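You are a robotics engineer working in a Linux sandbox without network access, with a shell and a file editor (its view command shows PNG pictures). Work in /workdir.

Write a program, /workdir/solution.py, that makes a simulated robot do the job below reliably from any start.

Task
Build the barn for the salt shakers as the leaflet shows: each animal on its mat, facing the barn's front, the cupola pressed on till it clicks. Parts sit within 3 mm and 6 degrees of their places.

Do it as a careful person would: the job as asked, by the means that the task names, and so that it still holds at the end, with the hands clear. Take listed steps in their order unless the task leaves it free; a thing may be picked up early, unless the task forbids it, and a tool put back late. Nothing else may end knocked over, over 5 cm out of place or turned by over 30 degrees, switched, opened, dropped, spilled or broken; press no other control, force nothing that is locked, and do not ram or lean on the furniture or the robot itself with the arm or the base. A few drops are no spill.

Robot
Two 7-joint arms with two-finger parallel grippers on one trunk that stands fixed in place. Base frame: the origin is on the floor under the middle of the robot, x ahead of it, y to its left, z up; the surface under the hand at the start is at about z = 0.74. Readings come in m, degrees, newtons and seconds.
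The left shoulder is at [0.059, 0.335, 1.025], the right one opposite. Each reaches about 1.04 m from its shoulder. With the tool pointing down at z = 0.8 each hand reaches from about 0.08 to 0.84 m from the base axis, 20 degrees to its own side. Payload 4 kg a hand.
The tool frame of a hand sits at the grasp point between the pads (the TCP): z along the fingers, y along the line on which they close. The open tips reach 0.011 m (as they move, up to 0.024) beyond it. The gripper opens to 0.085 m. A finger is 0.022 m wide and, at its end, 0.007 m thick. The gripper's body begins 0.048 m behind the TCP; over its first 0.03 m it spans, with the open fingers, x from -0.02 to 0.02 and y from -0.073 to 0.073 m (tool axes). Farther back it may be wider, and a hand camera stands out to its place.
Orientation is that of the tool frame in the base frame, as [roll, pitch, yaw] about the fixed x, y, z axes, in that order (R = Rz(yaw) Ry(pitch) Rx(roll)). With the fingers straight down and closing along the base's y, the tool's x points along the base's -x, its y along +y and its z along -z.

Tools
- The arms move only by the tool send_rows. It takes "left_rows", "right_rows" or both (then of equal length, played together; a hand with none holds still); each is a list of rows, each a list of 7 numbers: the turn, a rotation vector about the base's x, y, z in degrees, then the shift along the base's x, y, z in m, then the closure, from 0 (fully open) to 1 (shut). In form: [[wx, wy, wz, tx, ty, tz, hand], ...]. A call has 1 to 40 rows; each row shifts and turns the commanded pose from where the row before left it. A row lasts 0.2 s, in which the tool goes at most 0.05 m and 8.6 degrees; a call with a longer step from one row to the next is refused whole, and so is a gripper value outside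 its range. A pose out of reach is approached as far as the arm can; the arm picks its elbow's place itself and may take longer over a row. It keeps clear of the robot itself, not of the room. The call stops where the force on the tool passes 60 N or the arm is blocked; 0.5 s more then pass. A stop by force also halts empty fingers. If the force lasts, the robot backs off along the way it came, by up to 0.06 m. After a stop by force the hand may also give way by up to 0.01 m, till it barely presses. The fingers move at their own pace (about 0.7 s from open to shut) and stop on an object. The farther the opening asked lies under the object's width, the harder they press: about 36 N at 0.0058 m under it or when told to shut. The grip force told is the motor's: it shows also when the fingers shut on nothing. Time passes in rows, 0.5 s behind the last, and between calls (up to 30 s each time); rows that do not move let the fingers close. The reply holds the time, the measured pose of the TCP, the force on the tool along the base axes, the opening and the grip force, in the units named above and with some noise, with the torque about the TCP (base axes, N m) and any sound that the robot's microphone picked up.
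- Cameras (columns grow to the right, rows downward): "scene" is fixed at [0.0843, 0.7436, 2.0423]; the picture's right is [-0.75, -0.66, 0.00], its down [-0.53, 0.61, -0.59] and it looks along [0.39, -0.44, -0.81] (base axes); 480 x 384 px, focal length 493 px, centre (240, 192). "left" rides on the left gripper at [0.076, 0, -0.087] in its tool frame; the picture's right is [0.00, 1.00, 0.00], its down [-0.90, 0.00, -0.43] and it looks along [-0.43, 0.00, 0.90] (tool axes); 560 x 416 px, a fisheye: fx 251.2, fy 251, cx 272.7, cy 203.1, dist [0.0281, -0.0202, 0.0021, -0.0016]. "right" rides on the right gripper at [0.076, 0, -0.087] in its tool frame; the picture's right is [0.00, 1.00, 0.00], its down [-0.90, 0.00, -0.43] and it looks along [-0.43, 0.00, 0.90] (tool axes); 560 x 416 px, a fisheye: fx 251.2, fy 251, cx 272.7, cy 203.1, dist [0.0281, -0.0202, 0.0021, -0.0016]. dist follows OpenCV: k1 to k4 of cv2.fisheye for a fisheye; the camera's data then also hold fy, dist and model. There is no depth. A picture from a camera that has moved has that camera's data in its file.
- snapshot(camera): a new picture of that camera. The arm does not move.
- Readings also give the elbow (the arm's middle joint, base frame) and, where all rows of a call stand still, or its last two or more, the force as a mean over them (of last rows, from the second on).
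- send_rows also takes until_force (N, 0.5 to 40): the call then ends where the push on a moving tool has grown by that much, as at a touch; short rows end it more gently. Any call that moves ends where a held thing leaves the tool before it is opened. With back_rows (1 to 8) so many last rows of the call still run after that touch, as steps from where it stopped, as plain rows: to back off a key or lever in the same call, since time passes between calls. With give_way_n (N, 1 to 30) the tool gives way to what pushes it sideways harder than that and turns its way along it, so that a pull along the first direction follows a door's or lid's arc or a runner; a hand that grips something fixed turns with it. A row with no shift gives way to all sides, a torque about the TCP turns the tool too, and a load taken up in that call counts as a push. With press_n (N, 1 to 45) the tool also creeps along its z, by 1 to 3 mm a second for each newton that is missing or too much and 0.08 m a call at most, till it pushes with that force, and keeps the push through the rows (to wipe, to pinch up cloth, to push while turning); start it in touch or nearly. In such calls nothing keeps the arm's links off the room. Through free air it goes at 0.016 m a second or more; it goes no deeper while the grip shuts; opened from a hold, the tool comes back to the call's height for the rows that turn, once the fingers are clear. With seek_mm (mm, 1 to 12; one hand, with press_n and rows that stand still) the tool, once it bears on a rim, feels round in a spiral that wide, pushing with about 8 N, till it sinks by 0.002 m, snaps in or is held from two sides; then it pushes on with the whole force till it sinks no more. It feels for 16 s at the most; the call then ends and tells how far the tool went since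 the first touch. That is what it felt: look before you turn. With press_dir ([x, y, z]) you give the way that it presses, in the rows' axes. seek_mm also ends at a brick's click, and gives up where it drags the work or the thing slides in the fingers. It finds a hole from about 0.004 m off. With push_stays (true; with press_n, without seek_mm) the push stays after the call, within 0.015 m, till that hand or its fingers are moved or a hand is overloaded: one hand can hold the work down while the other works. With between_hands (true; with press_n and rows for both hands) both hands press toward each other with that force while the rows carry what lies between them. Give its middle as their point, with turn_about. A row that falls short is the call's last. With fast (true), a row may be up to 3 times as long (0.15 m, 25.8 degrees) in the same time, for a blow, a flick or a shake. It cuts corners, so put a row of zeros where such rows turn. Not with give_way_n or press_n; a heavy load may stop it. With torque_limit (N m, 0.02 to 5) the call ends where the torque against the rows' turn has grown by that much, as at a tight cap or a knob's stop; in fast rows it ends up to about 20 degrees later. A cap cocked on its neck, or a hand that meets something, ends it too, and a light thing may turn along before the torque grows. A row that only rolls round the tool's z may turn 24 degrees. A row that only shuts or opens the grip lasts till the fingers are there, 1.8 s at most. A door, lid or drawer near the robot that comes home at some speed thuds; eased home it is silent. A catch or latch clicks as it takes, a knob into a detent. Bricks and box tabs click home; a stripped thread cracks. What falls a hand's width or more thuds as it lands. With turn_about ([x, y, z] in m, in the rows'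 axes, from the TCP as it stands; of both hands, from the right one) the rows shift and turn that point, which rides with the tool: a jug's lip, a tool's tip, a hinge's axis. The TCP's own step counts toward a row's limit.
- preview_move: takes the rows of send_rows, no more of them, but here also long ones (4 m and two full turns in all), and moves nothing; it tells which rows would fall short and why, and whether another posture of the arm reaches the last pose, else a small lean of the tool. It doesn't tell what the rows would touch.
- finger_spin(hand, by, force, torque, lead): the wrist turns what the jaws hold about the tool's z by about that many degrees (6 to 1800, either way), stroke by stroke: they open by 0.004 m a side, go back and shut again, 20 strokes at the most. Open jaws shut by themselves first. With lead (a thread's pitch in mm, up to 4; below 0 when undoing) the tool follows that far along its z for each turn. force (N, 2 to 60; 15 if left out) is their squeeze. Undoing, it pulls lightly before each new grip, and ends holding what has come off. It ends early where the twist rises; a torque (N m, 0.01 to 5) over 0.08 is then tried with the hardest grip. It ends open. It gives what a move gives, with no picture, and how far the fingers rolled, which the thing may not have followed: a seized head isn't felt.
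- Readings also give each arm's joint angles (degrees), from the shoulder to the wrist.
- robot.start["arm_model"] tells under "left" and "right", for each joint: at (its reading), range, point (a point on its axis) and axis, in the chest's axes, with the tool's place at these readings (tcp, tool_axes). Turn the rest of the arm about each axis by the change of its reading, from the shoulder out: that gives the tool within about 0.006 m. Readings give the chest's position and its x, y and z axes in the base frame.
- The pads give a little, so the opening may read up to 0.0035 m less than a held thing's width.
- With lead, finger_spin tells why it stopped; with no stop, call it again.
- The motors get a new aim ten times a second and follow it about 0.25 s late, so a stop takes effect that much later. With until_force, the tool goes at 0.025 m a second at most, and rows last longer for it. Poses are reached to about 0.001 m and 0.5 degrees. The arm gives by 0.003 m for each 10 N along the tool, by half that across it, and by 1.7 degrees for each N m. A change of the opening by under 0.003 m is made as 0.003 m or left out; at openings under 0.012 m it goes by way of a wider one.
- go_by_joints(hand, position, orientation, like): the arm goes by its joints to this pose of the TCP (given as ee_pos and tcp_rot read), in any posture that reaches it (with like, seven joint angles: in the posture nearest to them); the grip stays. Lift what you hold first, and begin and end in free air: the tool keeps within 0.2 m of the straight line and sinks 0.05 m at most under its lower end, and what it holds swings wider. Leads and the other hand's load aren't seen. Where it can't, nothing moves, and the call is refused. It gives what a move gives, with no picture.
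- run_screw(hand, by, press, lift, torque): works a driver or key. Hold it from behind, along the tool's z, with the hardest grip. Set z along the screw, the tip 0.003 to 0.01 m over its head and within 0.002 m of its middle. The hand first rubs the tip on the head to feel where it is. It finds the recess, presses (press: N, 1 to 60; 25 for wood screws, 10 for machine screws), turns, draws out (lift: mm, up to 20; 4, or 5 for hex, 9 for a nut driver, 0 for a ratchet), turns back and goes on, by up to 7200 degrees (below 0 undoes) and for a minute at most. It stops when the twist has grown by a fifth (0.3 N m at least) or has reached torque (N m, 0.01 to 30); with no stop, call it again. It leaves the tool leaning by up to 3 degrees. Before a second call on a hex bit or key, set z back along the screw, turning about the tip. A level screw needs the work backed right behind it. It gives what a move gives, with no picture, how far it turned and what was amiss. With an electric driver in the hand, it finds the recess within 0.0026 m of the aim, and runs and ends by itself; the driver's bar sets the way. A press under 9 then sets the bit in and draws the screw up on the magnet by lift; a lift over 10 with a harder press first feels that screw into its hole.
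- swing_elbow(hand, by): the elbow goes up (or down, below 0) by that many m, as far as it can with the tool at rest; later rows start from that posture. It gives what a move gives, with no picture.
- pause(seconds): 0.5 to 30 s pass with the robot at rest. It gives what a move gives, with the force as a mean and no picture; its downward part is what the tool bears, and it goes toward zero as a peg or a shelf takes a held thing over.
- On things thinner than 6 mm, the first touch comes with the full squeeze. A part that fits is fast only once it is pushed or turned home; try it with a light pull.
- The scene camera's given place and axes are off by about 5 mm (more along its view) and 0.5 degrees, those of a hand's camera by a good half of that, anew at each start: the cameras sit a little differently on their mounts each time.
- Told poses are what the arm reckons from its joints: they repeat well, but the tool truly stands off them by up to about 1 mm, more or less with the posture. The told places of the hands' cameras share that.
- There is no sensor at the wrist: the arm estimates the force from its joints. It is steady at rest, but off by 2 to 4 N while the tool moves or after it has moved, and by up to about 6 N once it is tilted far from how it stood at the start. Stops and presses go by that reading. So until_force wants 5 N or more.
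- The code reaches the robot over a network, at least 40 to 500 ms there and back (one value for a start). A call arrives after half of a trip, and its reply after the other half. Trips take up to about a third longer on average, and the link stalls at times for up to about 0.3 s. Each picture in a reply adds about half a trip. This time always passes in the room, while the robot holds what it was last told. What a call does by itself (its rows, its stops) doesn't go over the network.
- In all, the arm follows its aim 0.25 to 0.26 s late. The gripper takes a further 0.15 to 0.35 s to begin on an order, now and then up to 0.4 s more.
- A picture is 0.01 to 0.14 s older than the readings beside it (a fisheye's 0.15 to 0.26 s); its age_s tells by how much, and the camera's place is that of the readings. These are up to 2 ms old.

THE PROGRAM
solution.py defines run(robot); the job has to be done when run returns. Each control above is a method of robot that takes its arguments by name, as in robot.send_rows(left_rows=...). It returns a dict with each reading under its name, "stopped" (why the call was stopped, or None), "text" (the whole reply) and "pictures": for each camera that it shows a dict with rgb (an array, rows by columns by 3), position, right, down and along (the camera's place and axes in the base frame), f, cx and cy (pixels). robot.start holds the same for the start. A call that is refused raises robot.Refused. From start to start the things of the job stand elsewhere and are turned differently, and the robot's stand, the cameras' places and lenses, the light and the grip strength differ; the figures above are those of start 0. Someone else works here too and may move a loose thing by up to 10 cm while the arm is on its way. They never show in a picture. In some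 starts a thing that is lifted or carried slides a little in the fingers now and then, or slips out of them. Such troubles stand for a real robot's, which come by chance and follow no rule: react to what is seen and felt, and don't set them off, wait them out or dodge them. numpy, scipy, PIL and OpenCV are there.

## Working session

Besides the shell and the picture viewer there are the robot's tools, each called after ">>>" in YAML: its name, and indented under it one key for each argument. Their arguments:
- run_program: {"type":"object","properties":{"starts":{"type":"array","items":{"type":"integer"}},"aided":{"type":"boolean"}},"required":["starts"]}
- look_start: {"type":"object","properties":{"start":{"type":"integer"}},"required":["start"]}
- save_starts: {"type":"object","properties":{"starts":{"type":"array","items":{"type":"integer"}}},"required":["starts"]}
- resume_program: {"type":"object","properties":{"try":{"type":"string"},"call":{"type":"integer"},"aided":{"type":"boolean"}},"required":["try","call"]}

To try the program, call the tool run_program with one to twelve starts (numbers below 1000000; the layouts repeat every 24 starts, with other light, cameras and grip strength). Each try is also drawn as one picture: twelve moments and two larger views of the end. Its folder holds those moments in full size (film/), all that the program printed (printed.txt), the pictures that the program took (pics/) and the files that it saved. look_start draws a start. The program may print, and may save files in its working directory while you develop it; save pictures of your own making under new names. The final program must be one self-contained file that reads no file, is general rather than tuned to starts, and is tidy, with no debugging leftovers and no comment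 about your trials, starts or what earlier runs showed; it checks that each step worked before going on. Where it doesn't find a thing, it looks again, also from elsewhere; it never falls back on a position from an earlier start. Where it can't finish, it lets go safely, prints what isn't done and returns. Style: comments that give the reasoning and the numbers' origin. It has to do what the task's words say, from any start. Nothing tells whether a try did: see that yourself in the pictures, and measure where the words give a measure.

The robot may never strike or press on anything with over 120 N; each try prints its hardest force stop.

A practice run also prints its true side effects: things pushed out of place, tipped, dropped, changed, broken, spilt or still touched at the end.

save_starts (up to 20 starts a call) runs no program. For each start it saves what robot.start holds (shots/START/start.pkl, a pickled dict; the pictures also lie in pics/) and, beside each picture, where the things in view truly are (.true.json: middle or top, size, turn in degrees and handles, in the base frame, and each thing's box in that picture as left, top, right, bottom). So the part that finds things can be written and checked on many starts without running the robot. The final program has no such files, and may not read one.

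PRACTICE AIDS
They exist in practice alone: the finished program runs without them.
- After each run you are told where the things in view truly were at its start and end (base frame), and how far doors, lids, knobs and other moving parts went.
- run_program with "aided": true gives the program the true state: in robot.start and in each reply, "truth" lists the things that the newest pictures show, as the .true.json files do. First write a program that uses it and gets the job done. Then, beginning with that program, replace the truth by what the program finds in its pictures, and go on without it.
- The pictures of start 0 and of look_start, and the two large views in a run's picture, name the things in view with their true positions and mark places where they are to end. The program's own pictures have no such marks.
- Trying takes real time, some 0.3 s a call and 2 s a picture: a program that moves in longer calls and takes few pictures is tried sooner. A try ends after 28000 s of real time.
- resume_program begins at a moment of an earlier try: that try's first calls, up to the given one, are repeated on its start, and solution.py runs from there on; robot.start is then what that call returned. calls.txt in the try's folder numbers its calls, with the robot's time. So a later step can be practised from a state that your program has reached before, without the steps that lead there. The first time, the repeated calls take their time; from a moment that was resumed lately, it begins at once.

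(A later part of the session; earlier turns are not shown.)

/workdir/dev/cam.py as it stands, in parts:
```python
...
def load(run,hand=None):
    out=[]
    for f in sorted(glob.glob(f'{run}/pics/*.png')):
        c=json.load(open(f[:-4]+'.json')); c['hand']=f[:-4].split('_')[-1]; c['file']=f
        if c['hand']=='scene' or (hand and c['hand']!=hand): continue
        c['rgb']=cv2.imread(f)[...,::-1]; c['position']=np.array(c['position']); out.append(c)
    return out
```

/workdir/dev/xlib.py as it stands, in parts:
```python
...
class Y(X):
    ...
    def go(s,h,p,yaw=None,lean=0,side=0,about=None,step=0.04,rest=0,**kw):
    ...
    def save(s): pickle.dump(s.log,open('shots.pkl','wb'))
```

View /workdir/v/a.png

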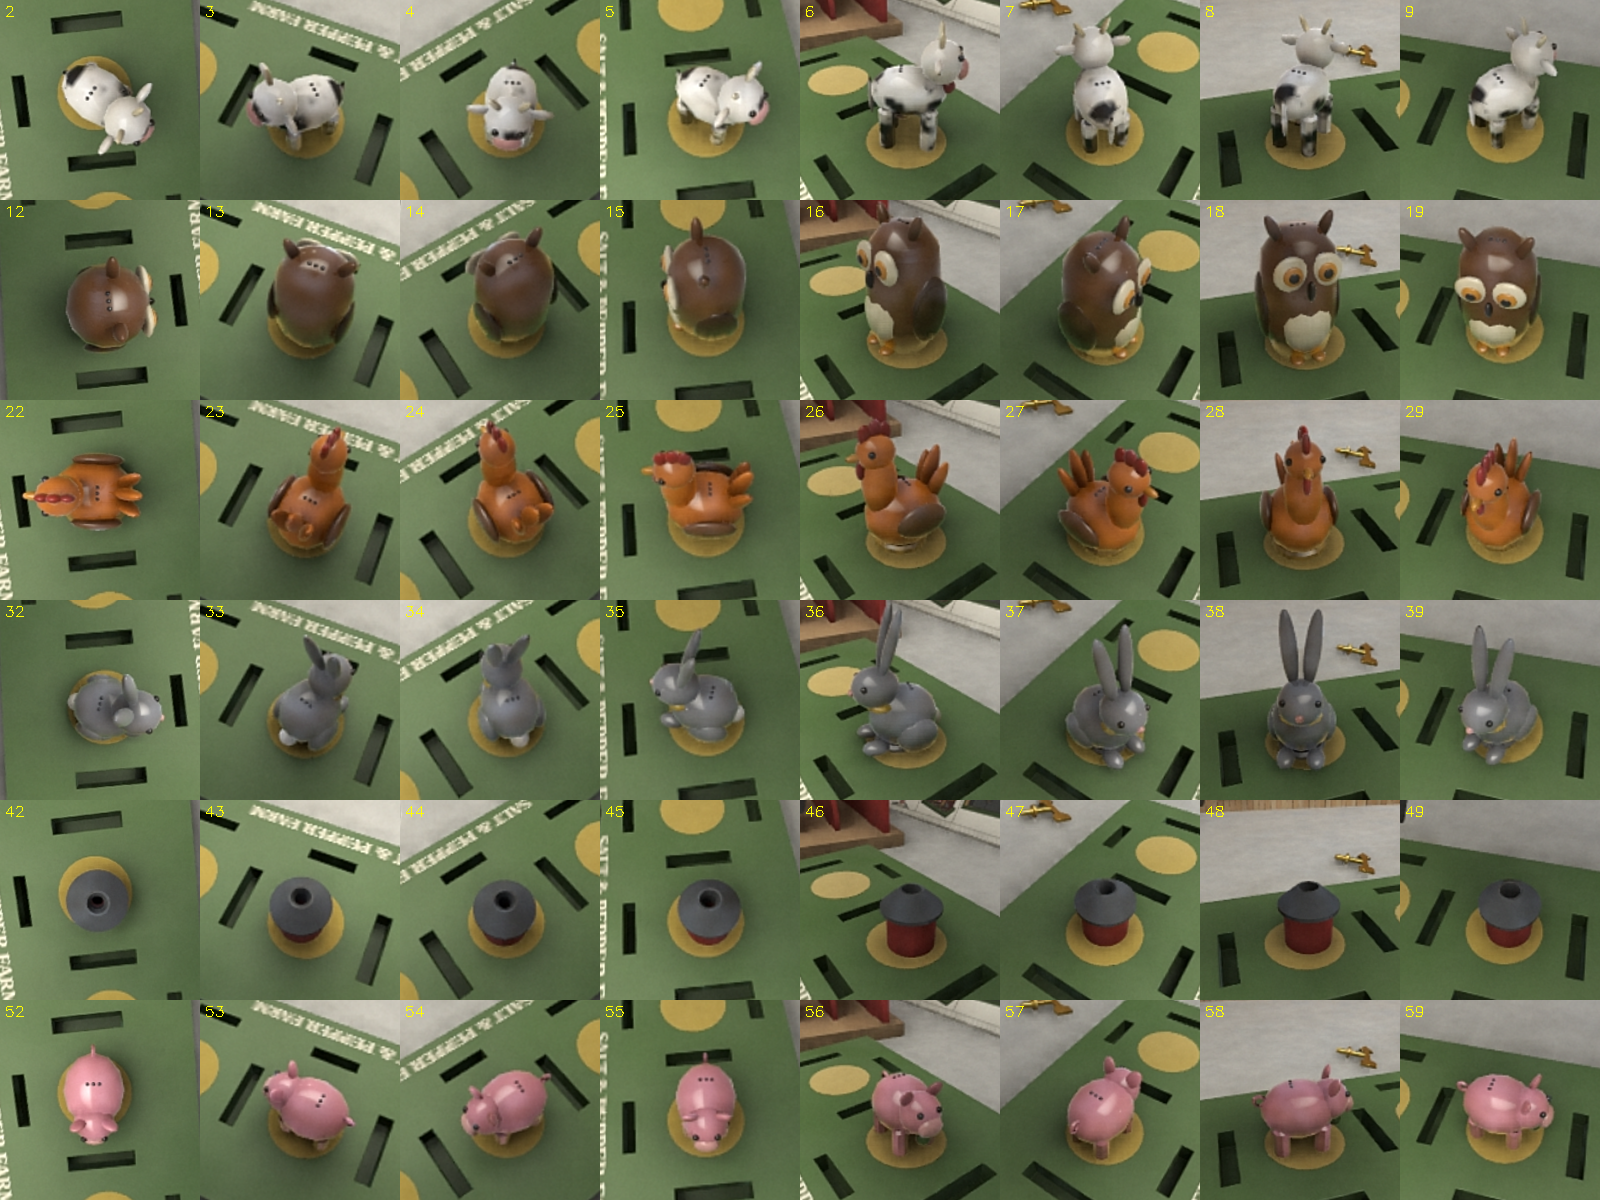

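View /workdir/v/b.png

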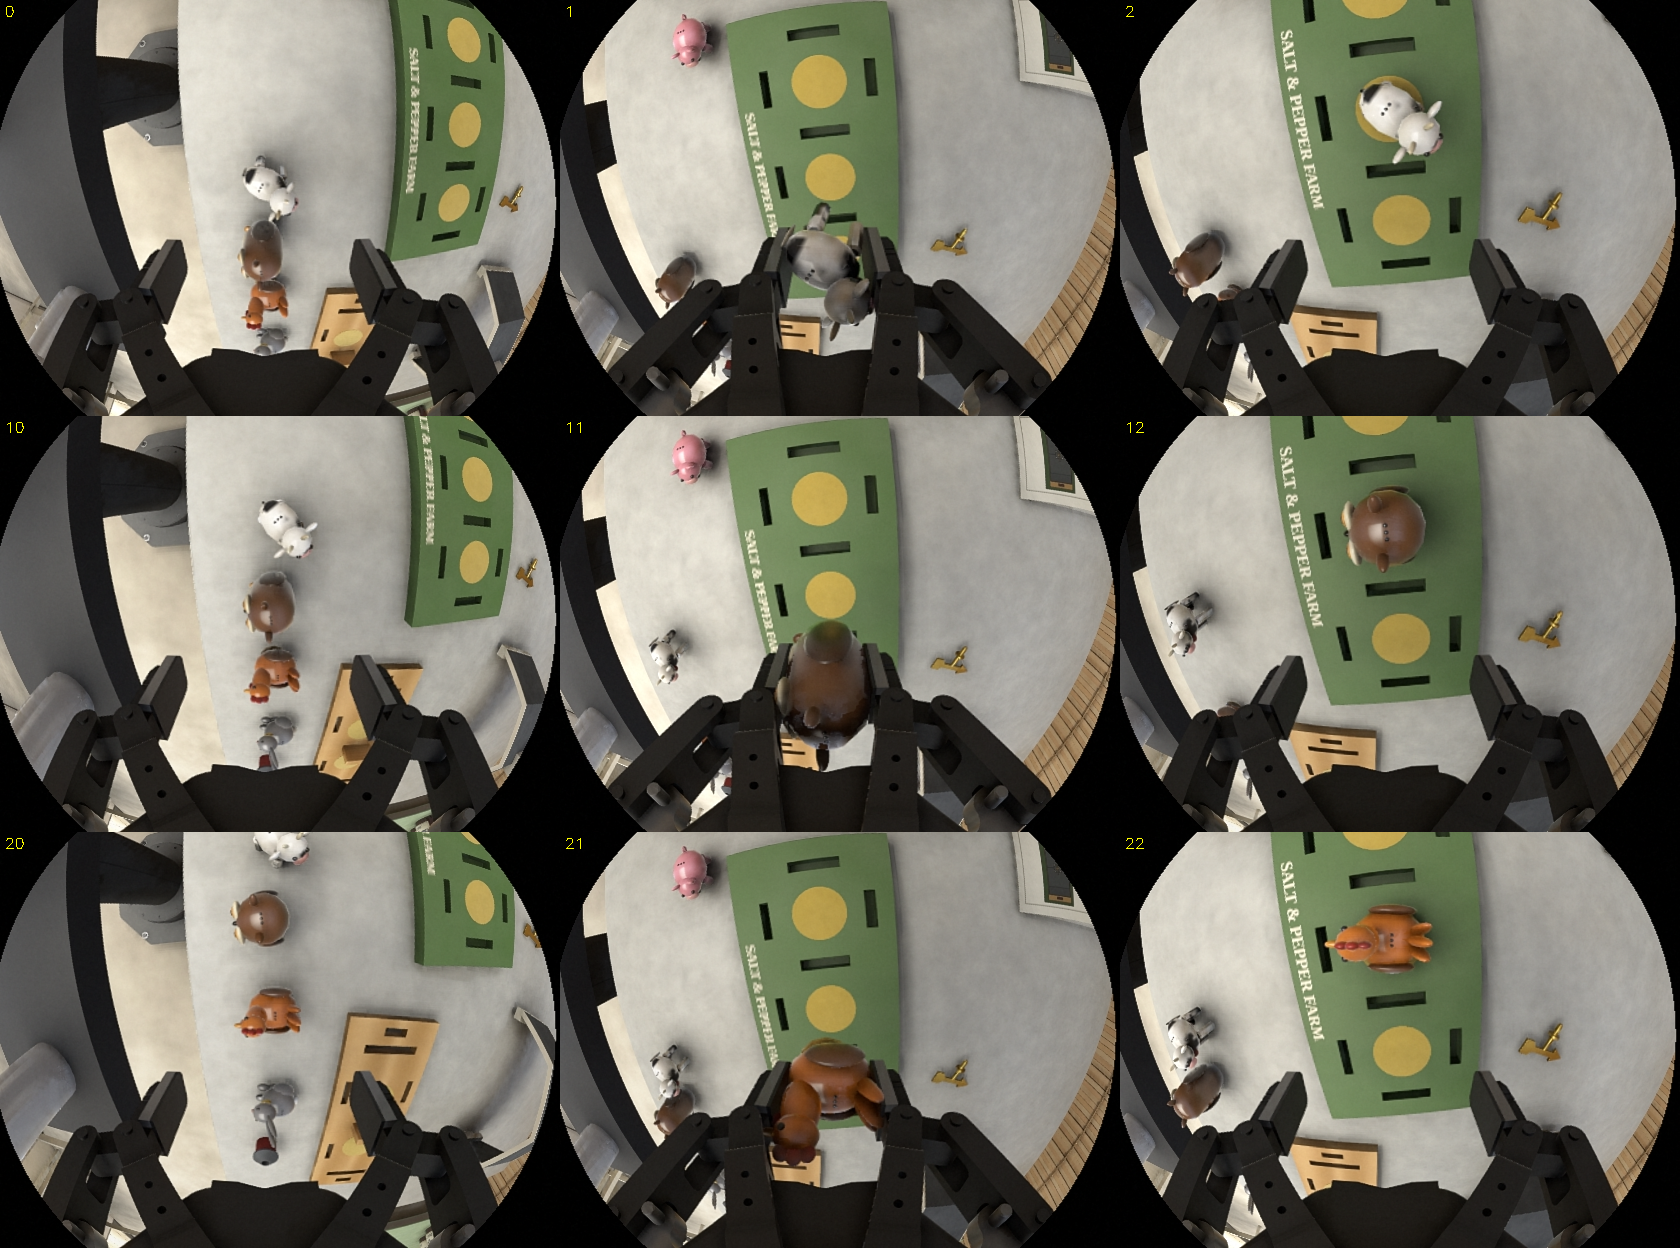

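```bash
cd /workdir && cat > dev/x5.py <<'E'
def run(robot):
    x=Y(robot)
    tr={}
    def snap(h,tag):
        d=x.snap(h,tag)
        for t in d['truth'] or []: tr[t['name']]=t
    x.go('left',[0.50,0.36,1.04],0,0,rest=3)
    x.go('right',[0.50,-0.36,1.04],0,0,rest=3)
    snap('left','L0'); snap('right','R0')
    x.go('right',[0.68,-0.33,1.05],0,15,rest=4); snap('right','R1')
    x.go('right',[0.66,-0.03,1.05],0,20,rest=4); snap('right','R2')
    x.go('right',[0.50,-0.03,1.04],0,0,rest=4); snap('right','R3')
    x.go('right',[0.45,-0.38,1.04],0,0)
    x.go('left',[0.64,0.28,1.07],0,15,rest=4); snap('left','L1')
    x.go('left',[0.52,0.12,1.04],0,0,rest=4); snap('left','L2')
    if 'back wall' in tr:
        t=tr['back wall']; c=np.array(t['centre']); a=t['yaw']+90
        f=np.array([np.cos(np.radians(a)),np.sin(np.radians(a)),0]); l=np.array([-f[1],f[0],0])
        a=max(a,-15)
        for k in (-0.08,0.02):
            p=c-0.03*f+k*l; p[2]=1.0
            x.go('left',p,a,45,rest=3); snap('left','leaf')
    x.save()
E
cat dev/xlib.py dev/x5.py > solution.py; python3 - <<'E'
import pickle
s=pickle.load(open('/workdir/shots/0/start.pkl','rb'))
print(s.keys()); import json; print(json.dumps(s['arm_model'],default=lambda o:o.tolist()))
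print(s['text'][-1500:])
E
```

```text
dict_keys(['stopped', 'text', 'time', 'left_ee_pos', 'left_tcp_rot', 'left_ft_force', 'left_ft_torque', 'left_width', 'left_finger_force', 'left_joint angles', 'left_elbow', 'right_ee_pos', 'right_tcp_rot', 'right_ft_force', 'right_ft_torque', 'right_width', 'right_finger_force', 'right_joint angles', 'right_elbow', 'chest position', 'chest axes', 'pictures', 'arm_model'])
{"left": {"at": [-9.1, 21.13, -29.29, 87.07, 10.54, 74.6, 158.45], "range": [[-175.0, 175.0], [-126.0, 126.0], [-175.0, 175.0], [2.0, 145.0], [-175.0, 175.0], [-117.0, 117.0], [-175.0, 175.0]], "point": [[0.06, 0.33, -0.1284], [0.0592, 0.3353, 0.0], [0.133, 0.3536, 0.1962], [0.2059, 0.3597, 0.3936], [0.391, 0.2805, 0.3392], [0.4861, 0.2432, 0.311], [0.4859, 0.2431, 0.1435]], "axis": [[0.0, 0.0, -1.0], [-0.1582, 0.9874, 0.0], [0.356, 0.057, 0.9327], [0.3126, 0.9334, -0.1764], [0.8977, -0.351, -0.2663], [0.3642, 0.9313, 0.0], [-0.0008, 0.0003, -1.0]], "slides": [false, false, false, false, false, false, false], "tcp": [0.4858, 0.2431, 0.0015], "tool_axes": [[-1.0, -0.0034, 0.0008], [-0.0034, 1.0, 0.0003], [-0.0008, 0.0003, -1.0]]}, "right": {"at": [3.45, 31.86, -30.57, 79.06, 16.25, 73.42, 145.18], "range": [[-175.0, 175.0], [-126.0, 126.0], [-175.0, 175.0], [2.0, 145.0], [-175.0, 175.0], [-117.0, 117.0], [-175.0, 175.0]], "point": [[0.06, -0.33, -0.1284], [0.0603, -0.3354, 0.0], [0.1715, -0.335, 0.1787], [0.2793, -0.323, 0.3591], [0.4402, -0.2036, 0.3014], [0.5234, -0.1454, 0.2712], [0.5233, -0.1452, 0.1037]], "axis": [[0.0, 0.0, 1.0], [-0.0602, 0.9982, 0.0], [-0.5269, -0.0318, -0.8494], [-0.483, 0.8334, 0.2684], [-0.7866, -0.5477, 0.285], [-0.5713, 0.8207, 0.0003], [-0.0002, -0.0004, 1.0]], "slides": [false, false, false, false, false, false, false], "tcp": [0.5234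, -0.1451, -0.0383], "tool_axes": [[-1.0, -0.0004, -0.0002], [-0.0004, 1.0, 0.0004], [0.0002, 0.0004, -1.0]]}}
time: 0.0
left_ee_pos: [0.4856, 0.2432, 1.0264]
left_tcp_rot: [180.0, 0.0, -179.8]
left_ft_force: [0.0, 0.0, 0.0]
left_ft_torque: [0.0, 0.0, 0.0]
left_width: 0.0853
left_finger_force: 0.1
left_joint angles: [-9.1, 21.1, -29.3, 87.1, 10.5, 74.6, 158.4]
left_elbow: [0.206, 0.3601, 1.4178]
right_ee_pos: [0.5234, -0.1452, 0.9866]
right_tcp_rot: [180.0, 0.0, -180.0]
right_ft_force: [0.0, 0.0, 0.0]
right_ft_torque: [0.0, 0.0, 0.0]
right_width: 0.0853
right_finger_force: 0.1
right_joint angles: [3.5, 31.9, -30.6, 79.1, 16.2, 73.4, 145.2]
right_elbow: [0.279, -0.323, 1.3839]
chest position: [-0.0001, 0.0002, 1.0248]
chest axes: [[1.0, 0.0, 0.0], [0.0, 1.0, 0.0], [0.0, 0.0, 1.0]]
```

>>> run_program:
  starts: [0,1,2,3,4,5,6,7,8,9,10,11]
  aided: true

```text
start 0: the program ran to its end; ended at 31 s after 19 calls; force stops 0; side effects: none; picture: runs/008_start0/film.png
truly, at the start (base frame, m): barn base middle [0.679, -0.002, 0.75], turned 152.0 degrees; back wall middle [0.674, 0.39, 0.796], turned -86.0 degrees; end wall middle [0.571, 0.437, 0.8], turned -86.0 degrees; end wall middle [0.579, 0.327, 0.8], turned -86.0 degrees; stall divider middle [0.521, 0.433, 0.776], turned -86.0 degrees; stall divider middle [0.529, 0.324, 0.776], turned -86.0 degrees; stall gate middle [0.468, 0.472, 0.765], turned -86.0 degrees; stall gate middle [0.475, 0.375, 0.765], turned -86.0 degrees; stall gate middle [0.483, 0.277, 0.765], turned -86.0 degrees; barn gable middle [0.625, 0.386, 0.805], turned -86.0 degrees; loft rail middle [0.425, 0.371, 0.762], turned -86.0 degrees; loft floor middle [0.532, -0.29, 0.76], turned 83.0 degrees; barn roof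 middle [0.811, -0.313, 0.819], turned 100.0 degrees; weather vane middle [0.679, 0.168, 0.745], turned -178.0 degrees; farm cow shaker middle [0.539, 0.167, 0.77], turned -115.0 degrees; farm pig shaker middle [0.463, 0.053, 0.759], turned -105.0 degrees
truly, at the end (base frame, m): barn base middle [0.679, -0.002, 0.75], turned 152.0 degrees; back wall middle [0.674, 0.39, 0.796], turned -86.0 degrees; end wall middle [0.571, 0.437, 0.8], turned -86.0 degrees; end wall middle [0.579, 0.327, 0.8], turned -86.0 degrees; stall divider middle [0.521, 0.433, 0.776], turned -86.0 degrees; stall divider middle [0.529, 0.324, 0.776], turned -86.0 degrees; stall gate middle [0.468, 0.472, 0.765], turned -86.0 degrees; stall gate middle [0.475, 0.375, 0.765], turned -86.0 degrees; stall gate middle [0.483, 0.277, 0.765], turned -86.0 degrees; barn gable middle [0.625, 0.386, 0.805], turned -86.0 degrees; loft rail middle [0.425, 0.371, 0.762], turned -86.0 degrees; loft floor middle [0.532, -0.29, 0.76], turned 83.0 degrees; barn roof middle [0.811, -0.313, 0.819], turned 100.0 degrees; weather vane middle [0.679, 0.168, 0.745], turned -178.0 degrees; farm cow shaker middle [0.539, 0.167, 0.77], turned -115.0 degrees; farm pig shaker middle [0.463, 0.053, 0.759], turned -105.0 degrees

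start 1: the program ran to its end; ended at 25 s after 19 calls; force stops 0; side effects: none; picture: runs/008_start1/film.png
truly, at the start (base frame, m): barn base middle [0.812, 0.0, 0.75], turned -22.0 degrees; back wall middle [0.76, 0.336, 0.796], turned -84.0 degrees; end wall middle [0.655, 0.38, 0.8], turned -84.0 degrees; end wall middle [0.667, 0.27, 0.8], turned -84.0 degrees; stall divider middle [0.605, 0.374, 0.776], turned -84.0 degrees; stall divider middle [0.617, 0.265, 0.776], turned -84.0 degrees; stall gate middle [0.551, 0.411, 0.765], turned -84.0 degrees; stall gate middle [0.562, 0.314, 0.765], turned -84.0 degrees; stall gate middle [0.573, 0.216, 0.765], turned -84.0 degrees; barn gable middle [0.711, 0.33, 0.805], turned -84.0 degrees; loft rail middle [0.512, 0.308, 0.762], turned -84.0 degrees; loft floor middle [0.642, -0.285, 0.76], turned -92.0 degrees; barn roof middle [0.866, -0.293, 0.819], turned 73.0 degrees; weather vane middle [0.441, 0.187, 0.745], turned 92.0 degrees; farm cow shaker middle [0.603, 0.065, 0.77], turned 90.0 degrees; farm pig shaker middle [0.505, 0.047, 0.759], turned -114.0 degrees
truly, at the end (base frame, m): barn base middle [0.812, 0.0, 0.75], turned -22.0 degrees; back wall middle [0.76, 0.336, 0.796], turned -84.0 degrees; end wall middle [0.655, 0.38, 0.8], turned -84.0 degrees; end wall middle [0.667, 0.27, 0.8], turned -84.0 degrees; stall divider middle [0.605, 0.374, 0.776], turned -84.0 degrees; stall divider middle [0.617, 0.265, 0.776], turned -84.0 degrees; stall gate middle [0.551, 0.411, 0.765], turned -84.0 degrees; stall gate middle [0.562, 0.314, 0.765], turned -84.0 degrees; stall gate middle [0.573, 0.216, 0.765], turned -84.0 degrees; barn gable middle [0.711, 0.33,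 0.805], turned -84.0 degrees; loft rail middle [0.512, 0.308, 0.762], turned -84.0 degrees; loft floor middle [0.642, -0.285, 0.76], turned -92.0 degrees; barn roof middle [0.866, -0.293, 0.819], turned 73.0 degrees; weather vane middle [0.441, 0.187, 0.745], turned 92.0 degrees; farm cow shaker middle [0.603, 0.065, 0.77], turned 90.0 degrees; farm pig shaker middle [0.505, 0.047, 0.759], turned -114.0 degrees

start 2: the program ran to its end; ended at 32 s after 19 calls; force stops 0; side effects: none; picture: runs/008_start2/film.png
truly, at the start (base frame, m): barn base middle [0.797, -0.108, 0.75], turned -37.0 degrees; back wall middle [0.677, 0.271, 0.796], turned -91.0 degrees; end wall middle [0.578, 0.328, 0.8], turned -91.0 degrees; end wall middle [0.575, 0.218, 0.8], turned -91.0 degrees; stall divider middle [0.528, 0.329, 0.776], turned -91.0 degrees; stall divider middle [0.525, 0.219, 0.776], turned -91.0 degrees; stall gate middle [0.479, 0.373, 0.765], turned -91.0 degrees; stall gate middle [0.477, 0.275, 0.765], turned -91.0 degrees; stall gate middle [0.474, 0.177, 0.765], turned -91.0 degrees; barn gable middle [0.627, 0.272, 0.805], turned -91.0 degrees; loft rail middle [0.427, 0.277, 0.762], turned -91.0 degrees; loft floor middle [0.551, -0.373, 0.76], turned -91.0 degrees; barn roof middle [0.843, -0.346, 0.819], turned 161.0 degrees; farm cow shaker middle [0.514, -0.091, 0.77], turned 156.0 degrees; farm pig shaker middle [0.521, -0.011, 0.759], turned -59.0 degrees; farm rabbit shaker middle [0.432, -0.37, 0.776], turned -49.0 degrees
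truly, at the end (base frame, m): barn base middle [0.797, -0.108, 0.75], turned -37.0 degrees; back wall middle [0.677, 0.271, 0.796], turned -91.0 degrees; end wall middle [0.578, 0.328, 0.8], turned -91.0 degrees; end wall middle [0.575, 0.218, 0.8], turned -91.0 degrees; stall divider middle [0.528, 0.329, 0.776], turned -91.0 degrees; stall divider middle [0.525, 0.219, 0.776], turned -91.0 degrees; stall gate middle [0.479, 0.373, 0.765], turned -91.0 degrees; stall gate middle [0.477, 0.275, 0.765], turned -91.0 degrees; stall gate middle [0.474, 0.177, 0.765], turned -91.0 degrees; barn gable middle [0.627, 0.272, 0.805], turned -91.0 degrees; loft rail middle [0.427, 0.277, 0.762], turned -91.0 degrees; loft floor middle [0.551, -0.373, 0.76], turned -91.0 degrees; barn roof middle [0.843, -0.346, 0.819], turned 161.0 degrees; farm cow shaker middle [0.514, -0.091, 0.77], turned 156.0 degrees; farm pig shaker middle [0.521, -0.011, 0.759], turned -59.0 degrees; farm rabbit shaker middle [0.432, -0.37, 0.776], turned -49.0 degrees

start 3: the program ran to its end; ended at 33 s after 19 calls; force stops 0; side effects: none; picture: runs/008_start3/film.png
truly, at the start (base frame, m): barn base middle [0.761, -0.014, 0.75], turned 40.0 degrees; back wall middle [0.696, 0.396, 0.796], turned -89.0 degrees; end wall middle [0.596, 0.45, 0.8], turned -89.0 degrees; end wall middle [0.597, 0.34, 0.8], turned -89.0 degrees; stall divider middle [0.546, 0.449, 0.776], turned -89.0 degrees; stall divider middle [0.547, 0.339, 0.776], turned -89.0 degrees; stall gate middle [0.495, 0.492, 0.765], turned -89.0 degrees; stall gate middle [0.496, 0.394, 0.765], turned -89.0 degrees; stall gate middle [0.497, 0.296, 0.765], turned -89.0 degrees; barn gable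 middle [0.646, 0.395, 0.805], turned -89.0 degrees; loft rail middle [0.446, 0.393, 0.762], turned -89.0 degrees; loft floor middle [0.49, -0.29, 0.76], turned -90.0 degrees; barn roof middle [0.78, -0.329, 0.819], turned -82.0 degrees; weather vane middle [0.542, 0.218, 0.745], turned 91.0 degrees; farm cow shaker middle [0.553, 0.072, 0.77], turned -48.0 degrees; farm pig shaker middle [0.356, 0.061, 0.759], turned 72.0 degrees
truly, at the end (base frame, m): barn base middle [0.761, -0.014, 0.75], turned 40.0 degrees; back wall middle [0.696, 0.396, 0.796], turned -89.0 degrees; end wall middle [0.596, 0.45, 0.8], turned -89.0 degrees; end wall middle [0.597, 0.34, 0.8], turned -89.0 degrees; stall divider middle [0.546, 0.449, 0.776], turned -89.0 degrees; stall divider middle [0.547, 0.339, 0.776], turned -89.0 degrees; stall gate middle [0.495, 0.492, 0.765], turned -89.0 degrees; stall gate middle [0.496, 0.394, 0.765], turned -89.0 degrees; stall gate middle [0.497, 0.296, 0.765], turned -89.0 degrees; barn gable middle [0.646, 0.395, 0.805], turned -89.0 degrees; loft rail middle [0.446, 0.393, 0.762], turned -89.0 degrees; loft floor middle [0.49, -0.29, 0.76], turned -90.0 degrees; barn roof middle [0.78, -0.329, 0.819], turned -82.0 degrees; weather vane middle [0.542, 0.218, 0.745], turned 91.0 degrees; farm cow shaker middle [0.553, 0.072, 0.77], turned -48.0 degrees; farm pig shaker middle [0.356, 0.061, 0.759], turned 72.0 degrees

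start 4: the program ran to its end; ended at 30 s after 19 calls; force stops 0; side effects: none; picture: runs/008_start4/film.png
truly, at the start (base frame, m): barn base middle [0.872, -0.087, 0.75], turned 127.0 degrees; back wall middle [0.714, 0.297, 0.796], turned -78.0 degrees; end wall middle [0.604, 0.329, 0.8], turned -78.0 degrees; end wall middle [0.628, 0.222, 0.8], turned -78.0 degrees; stall divider middle [0.555, 0.319, 0.776], turned -78.0 degrees; stall divider middle [0.579, 0.211, 0.776], turned -78.0 degrees; stall gate middle [0.497, 0.35, 0.765], turned -78.0 degrees; stall gate middle [0.518, 0.254, 0.765], turned -78.0 degrees; stall gate middle [0.539, 0.159, 0.765], turned -78.0 degrees; barn gable middle [0.665, 0.286, 0.805], turned -78.0 degrees; loft rail middle [0.469, 0.244, 0.762], turned -78.0 degrees; loft floor middle [0.631, -0.381, 0.76], turned -97.0 degrees; barn roof middle [0.82, -0.408, 0.819], turned -77.0 degrees; weather vane middle [0.616, -0.151, 0.745], turned -103.0 degrees; farm cow shaker middle [0.591, 0.041, 0.77], turned -113.0 degrees; farm pig shaker middle [0.47, -0.052, 0.759], turned 43.0 degrees
truly, at the end (base frame, m): barn base middle [0.872, -0.087, 0.75], turned 127.0 degrees; back wall middle [0.714, 0.297, 0.796], turned -78.0 degrees; end wall middle [0.604, 0.329, 0.8], turned -78.0 degrees; end wall middle [0.628, 0.222, 0.8], turned -78.0 degrees; stall divider middle [0.555, 0.319, 0.776], turned -78.0 degrees; stall divider middle [0.579, 0.211, 0.776], turned -78.0 degrees; stall gate middle [0.497, 0.35, 0.765], turned -78.0 degrees; stall gate middle [0.518, 0.254, 0.765], turned -78.0 degrees; stall gate middle [0.539, 0.159, 0.765], turned -78.0 degrees; barn gable middle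 [0.665, 0.286, 0.805], turned -78.0 degrees; loft rail middle [0.469, 0.244, 0.762], turned -78.0 degrees; loft floor middle [0.631, -0.381, 0.76], turned -97.0 degrees; barn roof middle [0.82, -0.408, 0.819], turned -77.0 degrees; weather vane middle [0.616, -0.151, 0.745], turned -103.0 degrees; farm cow shaker middle [0.591, 0.041, 0.77], turned -113.0 degrees; farm pig shaker middle [0.47, -0.052, 0.759], turned 43.0 degrees

start 5: the program ran to its end; ended at 26 s after 19 calls; force stops 0; side effects: none; picture: runs/008_start5/film.png
truly, at the start (base frame, m): barn base middle [0.848, 0.023, 0.75], turned 34.0 degrees; back wall middle [0.744, 0.342, 0.796], turned -85.0 degrees; end wall middle [0.639, 0.388, 0.8], turned -85.0 degrees; end wall middle [0.649, 0.278, 0.8], turned -85.0 degrees; stall divider middle [0.59, 0.384, 0.776], turned -85.0 degrees; stall divider middle [0.599, 0.274, 0.776], turned -85.0 degrees; stall gate middle [0.536, 0.422, 0.765], turned -85.0 degrees; stall gate middle [0.545, 0.324, 0.765], turned -85.0 degrees; stall gate middle [0.553, 0.227, 0.765], turned -85.0 degrees; barn gable middle [0.694, 0.338, 0.805], turned -85.0 degrees; loft rail middle [0.495, 0.32, 0.762], turned -85.0 degrees; loft floor middle [0.608, -0.249, 0.76], turned -88.0 degrees; barn roof middle [0.785, -0.312, 0.819], turned 60.0 degrees; weather vane middle [0.569, 0.525, 0.745], turned -28.0 degrees; farm cow shaker middle [0.61, -0.012, 0.77], turned -94.0 degrees; farm pig shaker middle [0.506, 0.013, 0.759], turned -133.0 degrees
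truly, at the end (base frame, m): barn base middle [0.848, 0.023, 0.75], turned 34.0 degrees; back wall middle [0.744, 0.342, 0.796], turned -85.0 degrees; end wall middle [0.639, 0.388, 0.8], turned -85.0 degrees; end wall middle [0.649, 0.278, 0.8], turned -85.0 degrees; stall divider middle [0.59, 0.384, 0.776], turned -85.0 degrees; stall divider middle [0.599, 0.274, 0.776], turned -85.0 degrees; stall gate middle [0.536, 0.422, 0.765], turned -85.0 degrees; stall gate middle [0.545, 0.324, 0.765], turned -85.0 degrees; stall gate middle [0.553, 0.227, 0.765], turned -85.0 degrees; barn gable middle [0.694, 0.338, 0.805], turned -85.0 degrees; loft rail middle [0.495, 0.32, 0.762], turned -85.0 degrees; loft floor middle [0.608, -0.249, 0.76], turned -88.0 degrees; barn roof middle [0.785, -0.312, 0.819], turned 60.0 degrees; weather vane middle [0.569, 0.525, 0.745], turned -28.0 degrees; farm cow shaker middle [0.61, -0.012, 0.77], turned -94.0 degrees; farm pig shaker middle [0.506, 0.013, 0.759], turned -133.0 degrees

start 6: the program ran to its end; ended at 33 s after 19 calls; force stops 0; side effects: none; picture: runs/008_start6/film.png
truly, at the start (base frame, m): barn base middle [0.702, -0.037, 0.75], turned 178.0 degrees; back wall middle [0.746, 0.286, 0.796], turned -92.0 degrees; end wall middle [0.648, 0.345, 0.8], turned -92.0 degrees; end wall middle [0.644, 0.235, 0.8], turned -92.0 degrees; stall divider middle [0.598, 0.346, 0.776], turned -92.0 degrees; stall divider middle [0.594, 0.236, 0.776], turned -92.0 degrees; stall gate middle [0.549, 0.391, 0.765], turned -92.0 degrees; stall gate middle [0.546, 0.293, 0.765], turned -92.0 degrees; stall gate middle [0.543, 0.195, 0.765], turned -92.0 degrees; barn gable middle [0.696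, 0.288, 0.805], turned -92.0 degrees; loft rail middle [0.496, 0.294, 0.762], turned -92.0 degrees; loft floor middle [0.597, -0.376, 0.76], turned -98.0 degrees; barn roof middle [0.874, -0.262, 0.819], turned 100.0 degrees; weather vane middle [0.531, -0.185, 0.745], turned 161.0 degrees; farm cow shaker middle [0.492, -0.008, 0.77], turned -89.0 degrees; farm pig shaker middle [0.416, -0.011, 0.759], turned -128.0 degrees
truly, at the end (base frame, m): barn base middle [0.702, -0.037, 0.75], turned 178.0 degrees; back wall middle [0.746, 0.286, 0.796], turned -92.0 degrees; end wall middle [0.648, 0.345, 0.8], turned -92.0 degrees; end wall middle [0.644, 0.235, 0.8], turned -92.0 degrees; stall divider middle [0.598, 0.346, 0.776], turned -92.0 degrees; stall divider middle [0.594, 0.236, 0.776], turned -92.0 degrees; stall gate middle [0.549, 0.391, 0.765], turned -92.0 degrees; stall gate middle [0.546, 0.293, 0.765], turned -92.0 degrees; stall gate middle [0.543, 0.195, 0.765], turned -92.0 degrees; barn gable middle [0.696, 0.288, 0.805], turned -92.0 degrees; loft rail middle [0.496, 0.294, 0.762], turned -92.0 degrees; loft floor middle [0.597, -0.376, 0.76], turned -98.0 degrees; barn roof middle [0.874, -0.262, 0.819], turned 100.0 degrees; weather vane middle [0.531, -0.185, 0.745], turned 161.0 degrees; farm cow shaker middle [0.492, -0.008, 0.77], turned -89.0 degrees; farm pig shaker middle [0.416, -0.011, 0.759], turned -128.0 degrees

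start 7: the program ran to its end; ended at 24 s after 19 calls; force stops 0; side effects: none; picture: runs/008_start7/film.png
truly, at the start (base frame, m): barn base middle [0.717, 0.027, 0.75], turned 96.0 degrees; back wall middle [0.718, 0.345, 0.796], turned -91.0 degrees; end wall middle [0.619, 0.401, 0.8], turned -91.0 degrees; end wall middle [0.617, 0.291, 0.8], turned -91.0 degrees; stall divider middle [0.569, 0.402, 0.776], turned -91.0 degrees; stall divider middle [0.567, 0.292, 0.776], turned -91.0 degrees; stall gate middle [0.52, 0.446, 0.765], turned -91.0 degrees; stall gate middle [0.518, 0.348, 0.765], turned -91.0 degrees; stall gate middle [0.517, 0.25, 0.765], turned -91.0 degrees; barn gable middle [0.668, 0.346, 0.805], turned -91.0 degrees; loft rail middle [0.468, 0.349, 0.762], turned -91.0 degrees; loft floor middle [0.57, -0.294, 0.76], turned 93.0 degrees; barn roof middle [0.717, -0.29, 0.819], turned 86.0 degrees; weather vane middle [0.418, 0.165, 0.745], turned -170.0 degrees; farm cow shaker middle [0.445, 0.024, 0.77], turned -85.0 degrees; farm pig shaker middle [0.556, 0.133, 0.759], turned -89.0 degrees
truly, at the end (base frame, m): barn base middle [0.717, 0.027, 0.75], turned 96.0 degrees; back wall middle [0.718, 0.345, 0.796], turned -91.0 degrees; end wall middle [0.619, 0.401, 0.8], turned -91.0 degrees; end wall middle [0.617, 0.291, 0.8], turned -91.0 degrees; stall divider middle [0.569, 0.402, 0.776], turned -91.0 degrees; stall divider middle [0.567, 0.292, 0.776], turned -91.0 degrees; stall gate middle [0.52, 0.446, 0.765], turned -91.0 degrees; stall gate middle [0.518, 0.348, 0.765], turned -91.0 degrees; stall gate middle [0.517, 0.25, 0.765], turned -91.0 degrees; barn gable middle [0.668, 0.346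, 0.805], turned -91.0 degrees; loft rail middle [0.468, 0.349, 0.762], turned -91.0 degrees; loft floor middle [0.57, -0.294, 0.76], turned 93.0 degrees; barn roof middle [0.717, -0.29, 0.819], turned 86.0 degrees; weather vane middle [0.418, 0.165, 0.745], turned -170.0 degrees; farm cow shaker middle [0.445, 0.024, 0.77], turned -85.0 degrees; farm pig shaker middle [0.556, 0.133, 0.759], turned -89.0 degrees

start 8: the program ran to its end; ended at 27 s after 19 calls; force stops 0; side effects: none; picture: runs/008_start8/film.png
truly, at the start (base frame, m): barn base middle [0.561, 0.072, 0.75], turned -92.0 degrees; back wall middle [0.693, 0.423, 0.796], turned -102.0 degrees; end wall middle [0.607, 0.498, 0.8], turned -102.0 degrees; end wall middle [0.584, 0.39, 0.8], turned -102.0 degrees; stall divider middle [0.558, 0.508, 0.776], turned -102.0 degrees; stall divider middle [0.535, 0.4, 0.776], turned -102.0 degrees; stall gate middle [0.518, 0.56, 0.765], turned -102.0 degrees; stall gate middle [0.497, 0.464, 0.765], turned -102.0 degrees; stall gate middle [0.477, 0.368, 0.765], turned -102.0 degrees; barn gable middle [0.644, 0.433, 0.805], turned -102.0 degrees; loft rail middle [0.448, 0.475, 0.762], turned -102.0 degrees; loft floor middle [0.49, -0.24, 0.76], turned -90.0 degrees; barn roof middle [0.743, -0.275, 0.819], turned -32.0 degrees; weather vane middle [0.703, 0.065, 0.745], turned 47.0 degrees; farm cow shaker middle [0.436, 0.076, 0.77], turned 114.0 degrees; farm pig shaker middle [0.424, 0.165, 0.759], turned -146.0 degrees
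truly, at the end (base frame, m): barn base middle [0.561, 0.072, 0.75], turned -92.0 degrees; back wall middle [0.693, 0.423, 0.796], turned -102.0 degrees; end wall middle [0.607, 0.498, 0.8], turned -102.0 degrees; end wall middle [0.584, 0.39, 0.8], turned -102.0 degrees; stall divider middle [0.558, 0.508, 0.776], turned -102.0 degrees; stall divider middle [0.535, 0.4, 0.776], turned -102.0 degrees; stall gate middle [0.518, 0.56, 0.765], turned -102.0 degrees; stall gate middle [0.497, 0.464, 0.765], turned -102.0 degrees; stall gate middle [0.477, 0.368, 0.765], turned -102.0 degrees; barn gable middle [0.644, 0.433, 0.805], turned -102.0 degrees; loft rail middle [0.448, 0.475, 0.762], turned -102.0 degrees; loft floor middle [0.49, -0.24, 0.76], turned -90.0 degrees; barn roof middle [0.743, -0.275, 0.819], turned -32.0 degrees; weather vane middle [0.703, 0.065, 0.745], turned 47.0 degrees; farm cow shaker middle [0.436, 0.076, 0.77], turned 114.0 degrees; farm pig shaker middle [0.424, 0.165, 0.759], turned -146.0 degrees

start 9: the program ran to its end; ended at 26 s after 19 calls; force stops 0; side effects: none; picture: runs/008_start9/film.png
truly, at the start (base frame, m): barn base middle [0.73, -0.06, 0.75], turned -179.0 degrees; back wall middle [0.781, 0.347, 0.796], turned -108.0 degrees; end wall middle [0.703, 0.43, 0.8], turned -108.0 degrees; end wall middle [0.669, 0.325, 0.8], turned -108.0 degrees; stall divider middle [0.656, 0.446, 0.776], turned -108.0 degrees; stall divider middle [0.622, 0.341, 0.776], turned -108.0 degrees; stall gate middle [0.621, 0.502, 0.765], turned -108.0 degrees; stall gate middle [0.591, 0.409, 0.765], turned -108.0 degrees; stall gate middle [0.561, 0.315, 0.765], turned -108.0 degrees; barn gable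 middle [0.734, 0.362, 0.805], turned -108.0 degrees; loft rail middle [0.543, 0.424, 0.762], turned -108.0 degrees; loft floor middle [0.597, -0.323, 0.76], turned -90.0 degrees; barn roof middle [0.783, -0.39, 0.819], turned 85.0 degrees; weather vane middle [0.72, 0.121, 0.745], turned -104.0 degrees; farm cow shaker middle [0.645, 0.088, 0.77], turned -120.0 degrees; farm pig shaker middle [0.563, 0.047, 0.759], turned -68.0 degrees
truly, at the end (base frame, m): barn base middle [0.73, -0.06, 0.75], turned -179.0 degrees; back wall middle [0.781, 0.347, 0.796], turned -108.0 degrees; end wall middle [0.703, 0.43, 0.8], turned -108.0 degrees; end wall middle [0.669, 0.325, 0.8], turned -108.0 degrees; stall divider middle [0.656, 0.446, 0.776], turned -108.0 degrees; stall divider middle [0.622, 0.341, 0.776], turned -108.0 degrees; stall gate middle [0.621, 0.502, 0.765], turned -108.0 degrees; stall gate middle [0.591, 0.409, 0.765], turned -108.0 degrees; stall gate middle [0.561, 0.315, 0.765], turned -108.0 degrees; barn gable middle [0.734, 0.362, 0.805], turned -108.0 degrees; loft rail middle [0.543, 0.424, 0.762], turned -108.0 degrees; loft floor middle [0.597, -0.323, 0.76], turned -90.0 degrees; barn roof middle [0.783, -0.39, 0.819], turned 85.0 degrees; weather vane middle [0.72, 0.121, 0.745], turned -104.0 degrees; farm cow shaker middle [0.645, 0.088, 0.77], turned -120.0 degrees; farm pig shaker middle [0.563, 0.047, 0.759], turned -68.0 degrees

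start 10: the program ran to its end; ended at 29 s after 19 calls; force stops 0; side effects: none; picture: runs/008_start10/film.png
truly, at the start (base frame, m): barn base middle [0.758, -0.12, 0.75], turned -147.0 degrees; back wall middle [0.806, 0.23, 0.796], turned -93.0 degrees; end wall middle [0.709, 0.291, 0.8], turned -93.0 degrees; end wall middle [0.703, 0.181, 0.8], turned -93.0 degrees; stall divider middle [0.659, 0.294, 0.776], turned -93.0 degrees; stall divider middle [0.653, 0.184, 0.776], turned -93.0 degrees; stall gate middle [0.612, 0.34, 0.765], turned -93.0 degrees; stall gate middle [0.606, 0.242, 0.765], turned -93.0 degrees; stall gate middle [0.6, 0.144, 0.765], turned -93.0 degrees; barn gable middle [0.756, 0.233, 0.805], turned -93.0 degrees; loft rail middle [0.556, 0.245, 0.762], turned -93.0 degrees; loft floor middle [0.625, -0.433, 0.76], turned -89.0 degrees; barn roof middle [0.844, -0.413, 0.819], turned 139.0 degrees; weather vane middle [0.477, 0.17, 0.745], turned -80.0 degrees; farm cow shaker middle [0.495, -0.095, 0.77], turned -81.0 degrees; farm pig shaker middle [0.539, 0.014, 0.759], turned -16.0 degrees
truly, at the end (base frame, m): barn base middle [0.758, -0.12, 0.75], turned -147.0 degrees; back wall middle [0.806, 0.23, 0.796], turned -93.0 degrees; end wall middle [0.709, 0.291, 0.8], turned -93.0 degrees; end wall middle [0.703, 0.181, 0.8], turned -93.0 degrees; stall divider middle [0.659, 0.294, 0.776], turned -93.0 degrees; stall divider middle [0.653, 0.184, 0.776], turned -93.0 degrees; stall gate middle [0.612, 0.34, 0.765], turned -93.0 degrees; stall gate middle [0.606, 0.242, 0.765], turned -93.0 degrees; stall gate middle [0.6, 0.144, 0.765], turned -93.0 degrees; barn gable middle [0.756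, 0.233, 0.805], turned -93.0 degrees; loft rail middle [0.556, 0.245, 0.762], turned -93.0 degrees; loft floor middle [0.625, -0.433, 0.76], turned -89.0 degrees; barn roof middle [0.844, -0.413, 0.819], turned 139.0 degrees; weather vane middle [0.477, 0.17, 0.745], turned -80.0 degrees; farm cow shaker middle [0.495, -0.095, 0.77], turned -81.0 degrees; farm pig shaker middle [0.539, 0.014, 0.759], turned -16.0 degrees

start 11: the program ran to its end; ended at 31 s after 19 calls; force stops 0; side effects: none; picture: runs/008_start11/film.png
truly, at the start (base frame, m): barn base middle [0.667, -0.066, 0.75], turned 3.0 degrees; back wall middle [0.662, 0.301, 0.796], turned -88.0 degrees; end wall middle [0.561, 0.353, 0.8], turned -88.0 degrees; end wall middle [0.564, 0.243, 0.8], turned -88.0 degrees; stall divider middle [0.511, 0.351, 0.776], turned -88.0 degrees; stall divider middle [0.514, 0.241, 0.776], turned -88.0 degrees; stall gate middle [0.46, 0.393, 0.765], turned -88.0 degrees; stall gate middle [0.462, 0.295, 0.765], turned -88.0 degrees; stall gate middle [0.465, 0.197, 0.765], turned -88.0 degrees; barn gable middle [0.612, 0.299, 0.805], turned -88.0 degrees; loft rail middle [0.412, 0.293, 0.762], turned -88.0 degrees; loft floor middle [0.5, -0.377, 0.76], turned -92.0 degrees; barn roof middle [0.671, -0.283, 0.819], turned -105.0 degrees; weather vane middle [0.339, 0.371, 0.745], turned 24.0 degrees; farm cow shaker middle [0.431, -0.01, 0.77], turned -116.0 degrees; farm pig shaker middle [0.525, 0.066, 0.759], turned -61.0 degrees
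truly, at the end (base frame, m): barn base middle [0.667, -0.066, 0.75], turned 3.0 degrees; back wall middle [0.662, 0.301, 0.796], turned -88.0 degrees; end wall middle [0.561, 0.353, 0.8], turned -88.0 degrees; end wall middle [0.564, 0.243, 0.8], turned -88.0 degrees; stall divider middle [0.511, 0.351, 0.776], turned -88.0 degrees; stall divider middle [0.514, 0.241, 0.776], turned -88.0 degrees; stall gate middle [0.46, 0.393, 0.765], turned -88.0 degrees; stall gate middle [0.462, 0.295, 0.765], turned -88.0 degrees; stall gate middle [0.465, 0.197, 0.765], turned -88.0 degrees; barn gable middle [0.612, 0.299, 0.805], turned -88.0 degrees; loft rail middle [0.412, 0.293, 0.762], turned -88.0 degrees; loft floor middle [0.5, -0.377, 0.76], turned -92.0 degrees; barn roof middle [0.671, -0.283, 0.819], turned -105.0 degrees; weather vane middle [0.339, 0.371, 0.745], turned 24.0 degrees; farm cow shaker middle [0.431, -0.01, 0.77], turned -116.0 degrees; farm pig shaker middle [0.525, 0.066, 0.759], turned -61.0 degrees
```

```bash
ls /workdir/runs
```

```text
002_start1
004_start0
005_start15
006_start15
007_start15
007_start39
008_start0
008_start1
008_start10
008_start11
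008_start2
008_start3
008_start4
008_start5
008_start6
008_start7
008_start8
008_start9
```

```bash
cd /workdir && for i in 0 1 2 3 4 5 6 7 8 9 10 11; do echo $i $(stat -c '%y' runs/008_start$i/pics/*.png | sort | sed -n '1p;$p' | cut -c12-19) $(stat -c '%y' runs/008_start$i/film.png | cut -c12-19) $(stat -c '%y' runs/008_start$i/shots.pkl | cut -c12-19) $(wc -c < runs/008_start$i/printed.txt); done; ls runs/008_start0 runs/008_start0/pics; cat runs/008_start0/calls.txt | head -30
```

```text
0 00:00:00 00:00:00 00:00:00 17:19:47 0
1 00:00:00 00:00:00 00:00:00 17:20:19 0
2 00:00:00 00:00:00 00:00:00 17:20:17 0
3 00:00:00 00:00:00 00:00:00 17:19:03 0
4 00:00:00 00:00:00 00:00:00 17:19:03 0
5 00:00:00 00:00:00 00:00:00 17:20:20 0
6 00:00:00 00:00:00 00:00:00 17:19:04 0
7 00:00:00 00:00:00 00:00:00 17:19:39 0
8 00:00:00 00:00:00 00:00:00 17:20:17 0
9 00:00:00 00:00:00 00:00:00 17:18:59 0
10 00:00:00 00:00:00 00:00:00 17:19:43 0
11 00:00:00 00:00:00 00:00:00 17:19:44 0
runs/008_start0:
calls.txt
film
film.png
pics
printed.txt
shots.pkl
solution.py

runs/008_start0/pics:
000_left.json
000_left.png
000_right.json
000_right.png
000_scene.json
000_scene.png
003_left.json
003_left.png
004_right.json
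004_right.png
007_right.json
007_right.png
010_right.json
010_right.png
012_right.json
012_right.png
016_left.json
016_left.png
019_left.json
019_left.png
021_left.json
021_left.png
024_left.json
024_left.png
1 1.9 s send_rows
2 4.6 s send_rows
3 4.9 s snapshot
4 5.3 s snapshot
5 8.1 s send_rows
6 8.5 s snapshot
7 11.8 s send_rows
8 12.2 s snapshot
9 15.0 s send_rows
10 15.3 s snapshot
11 18.2 s send_rows
12 20.8 s send_rows
13 21.1 s snapshot
14 24.1 s send_rows
15 24.4 s snapshot
16 27.6 s send_rows
17 27.9 s snapshot
18 30.1 s send_rows
19 30.4 s snapshot
```

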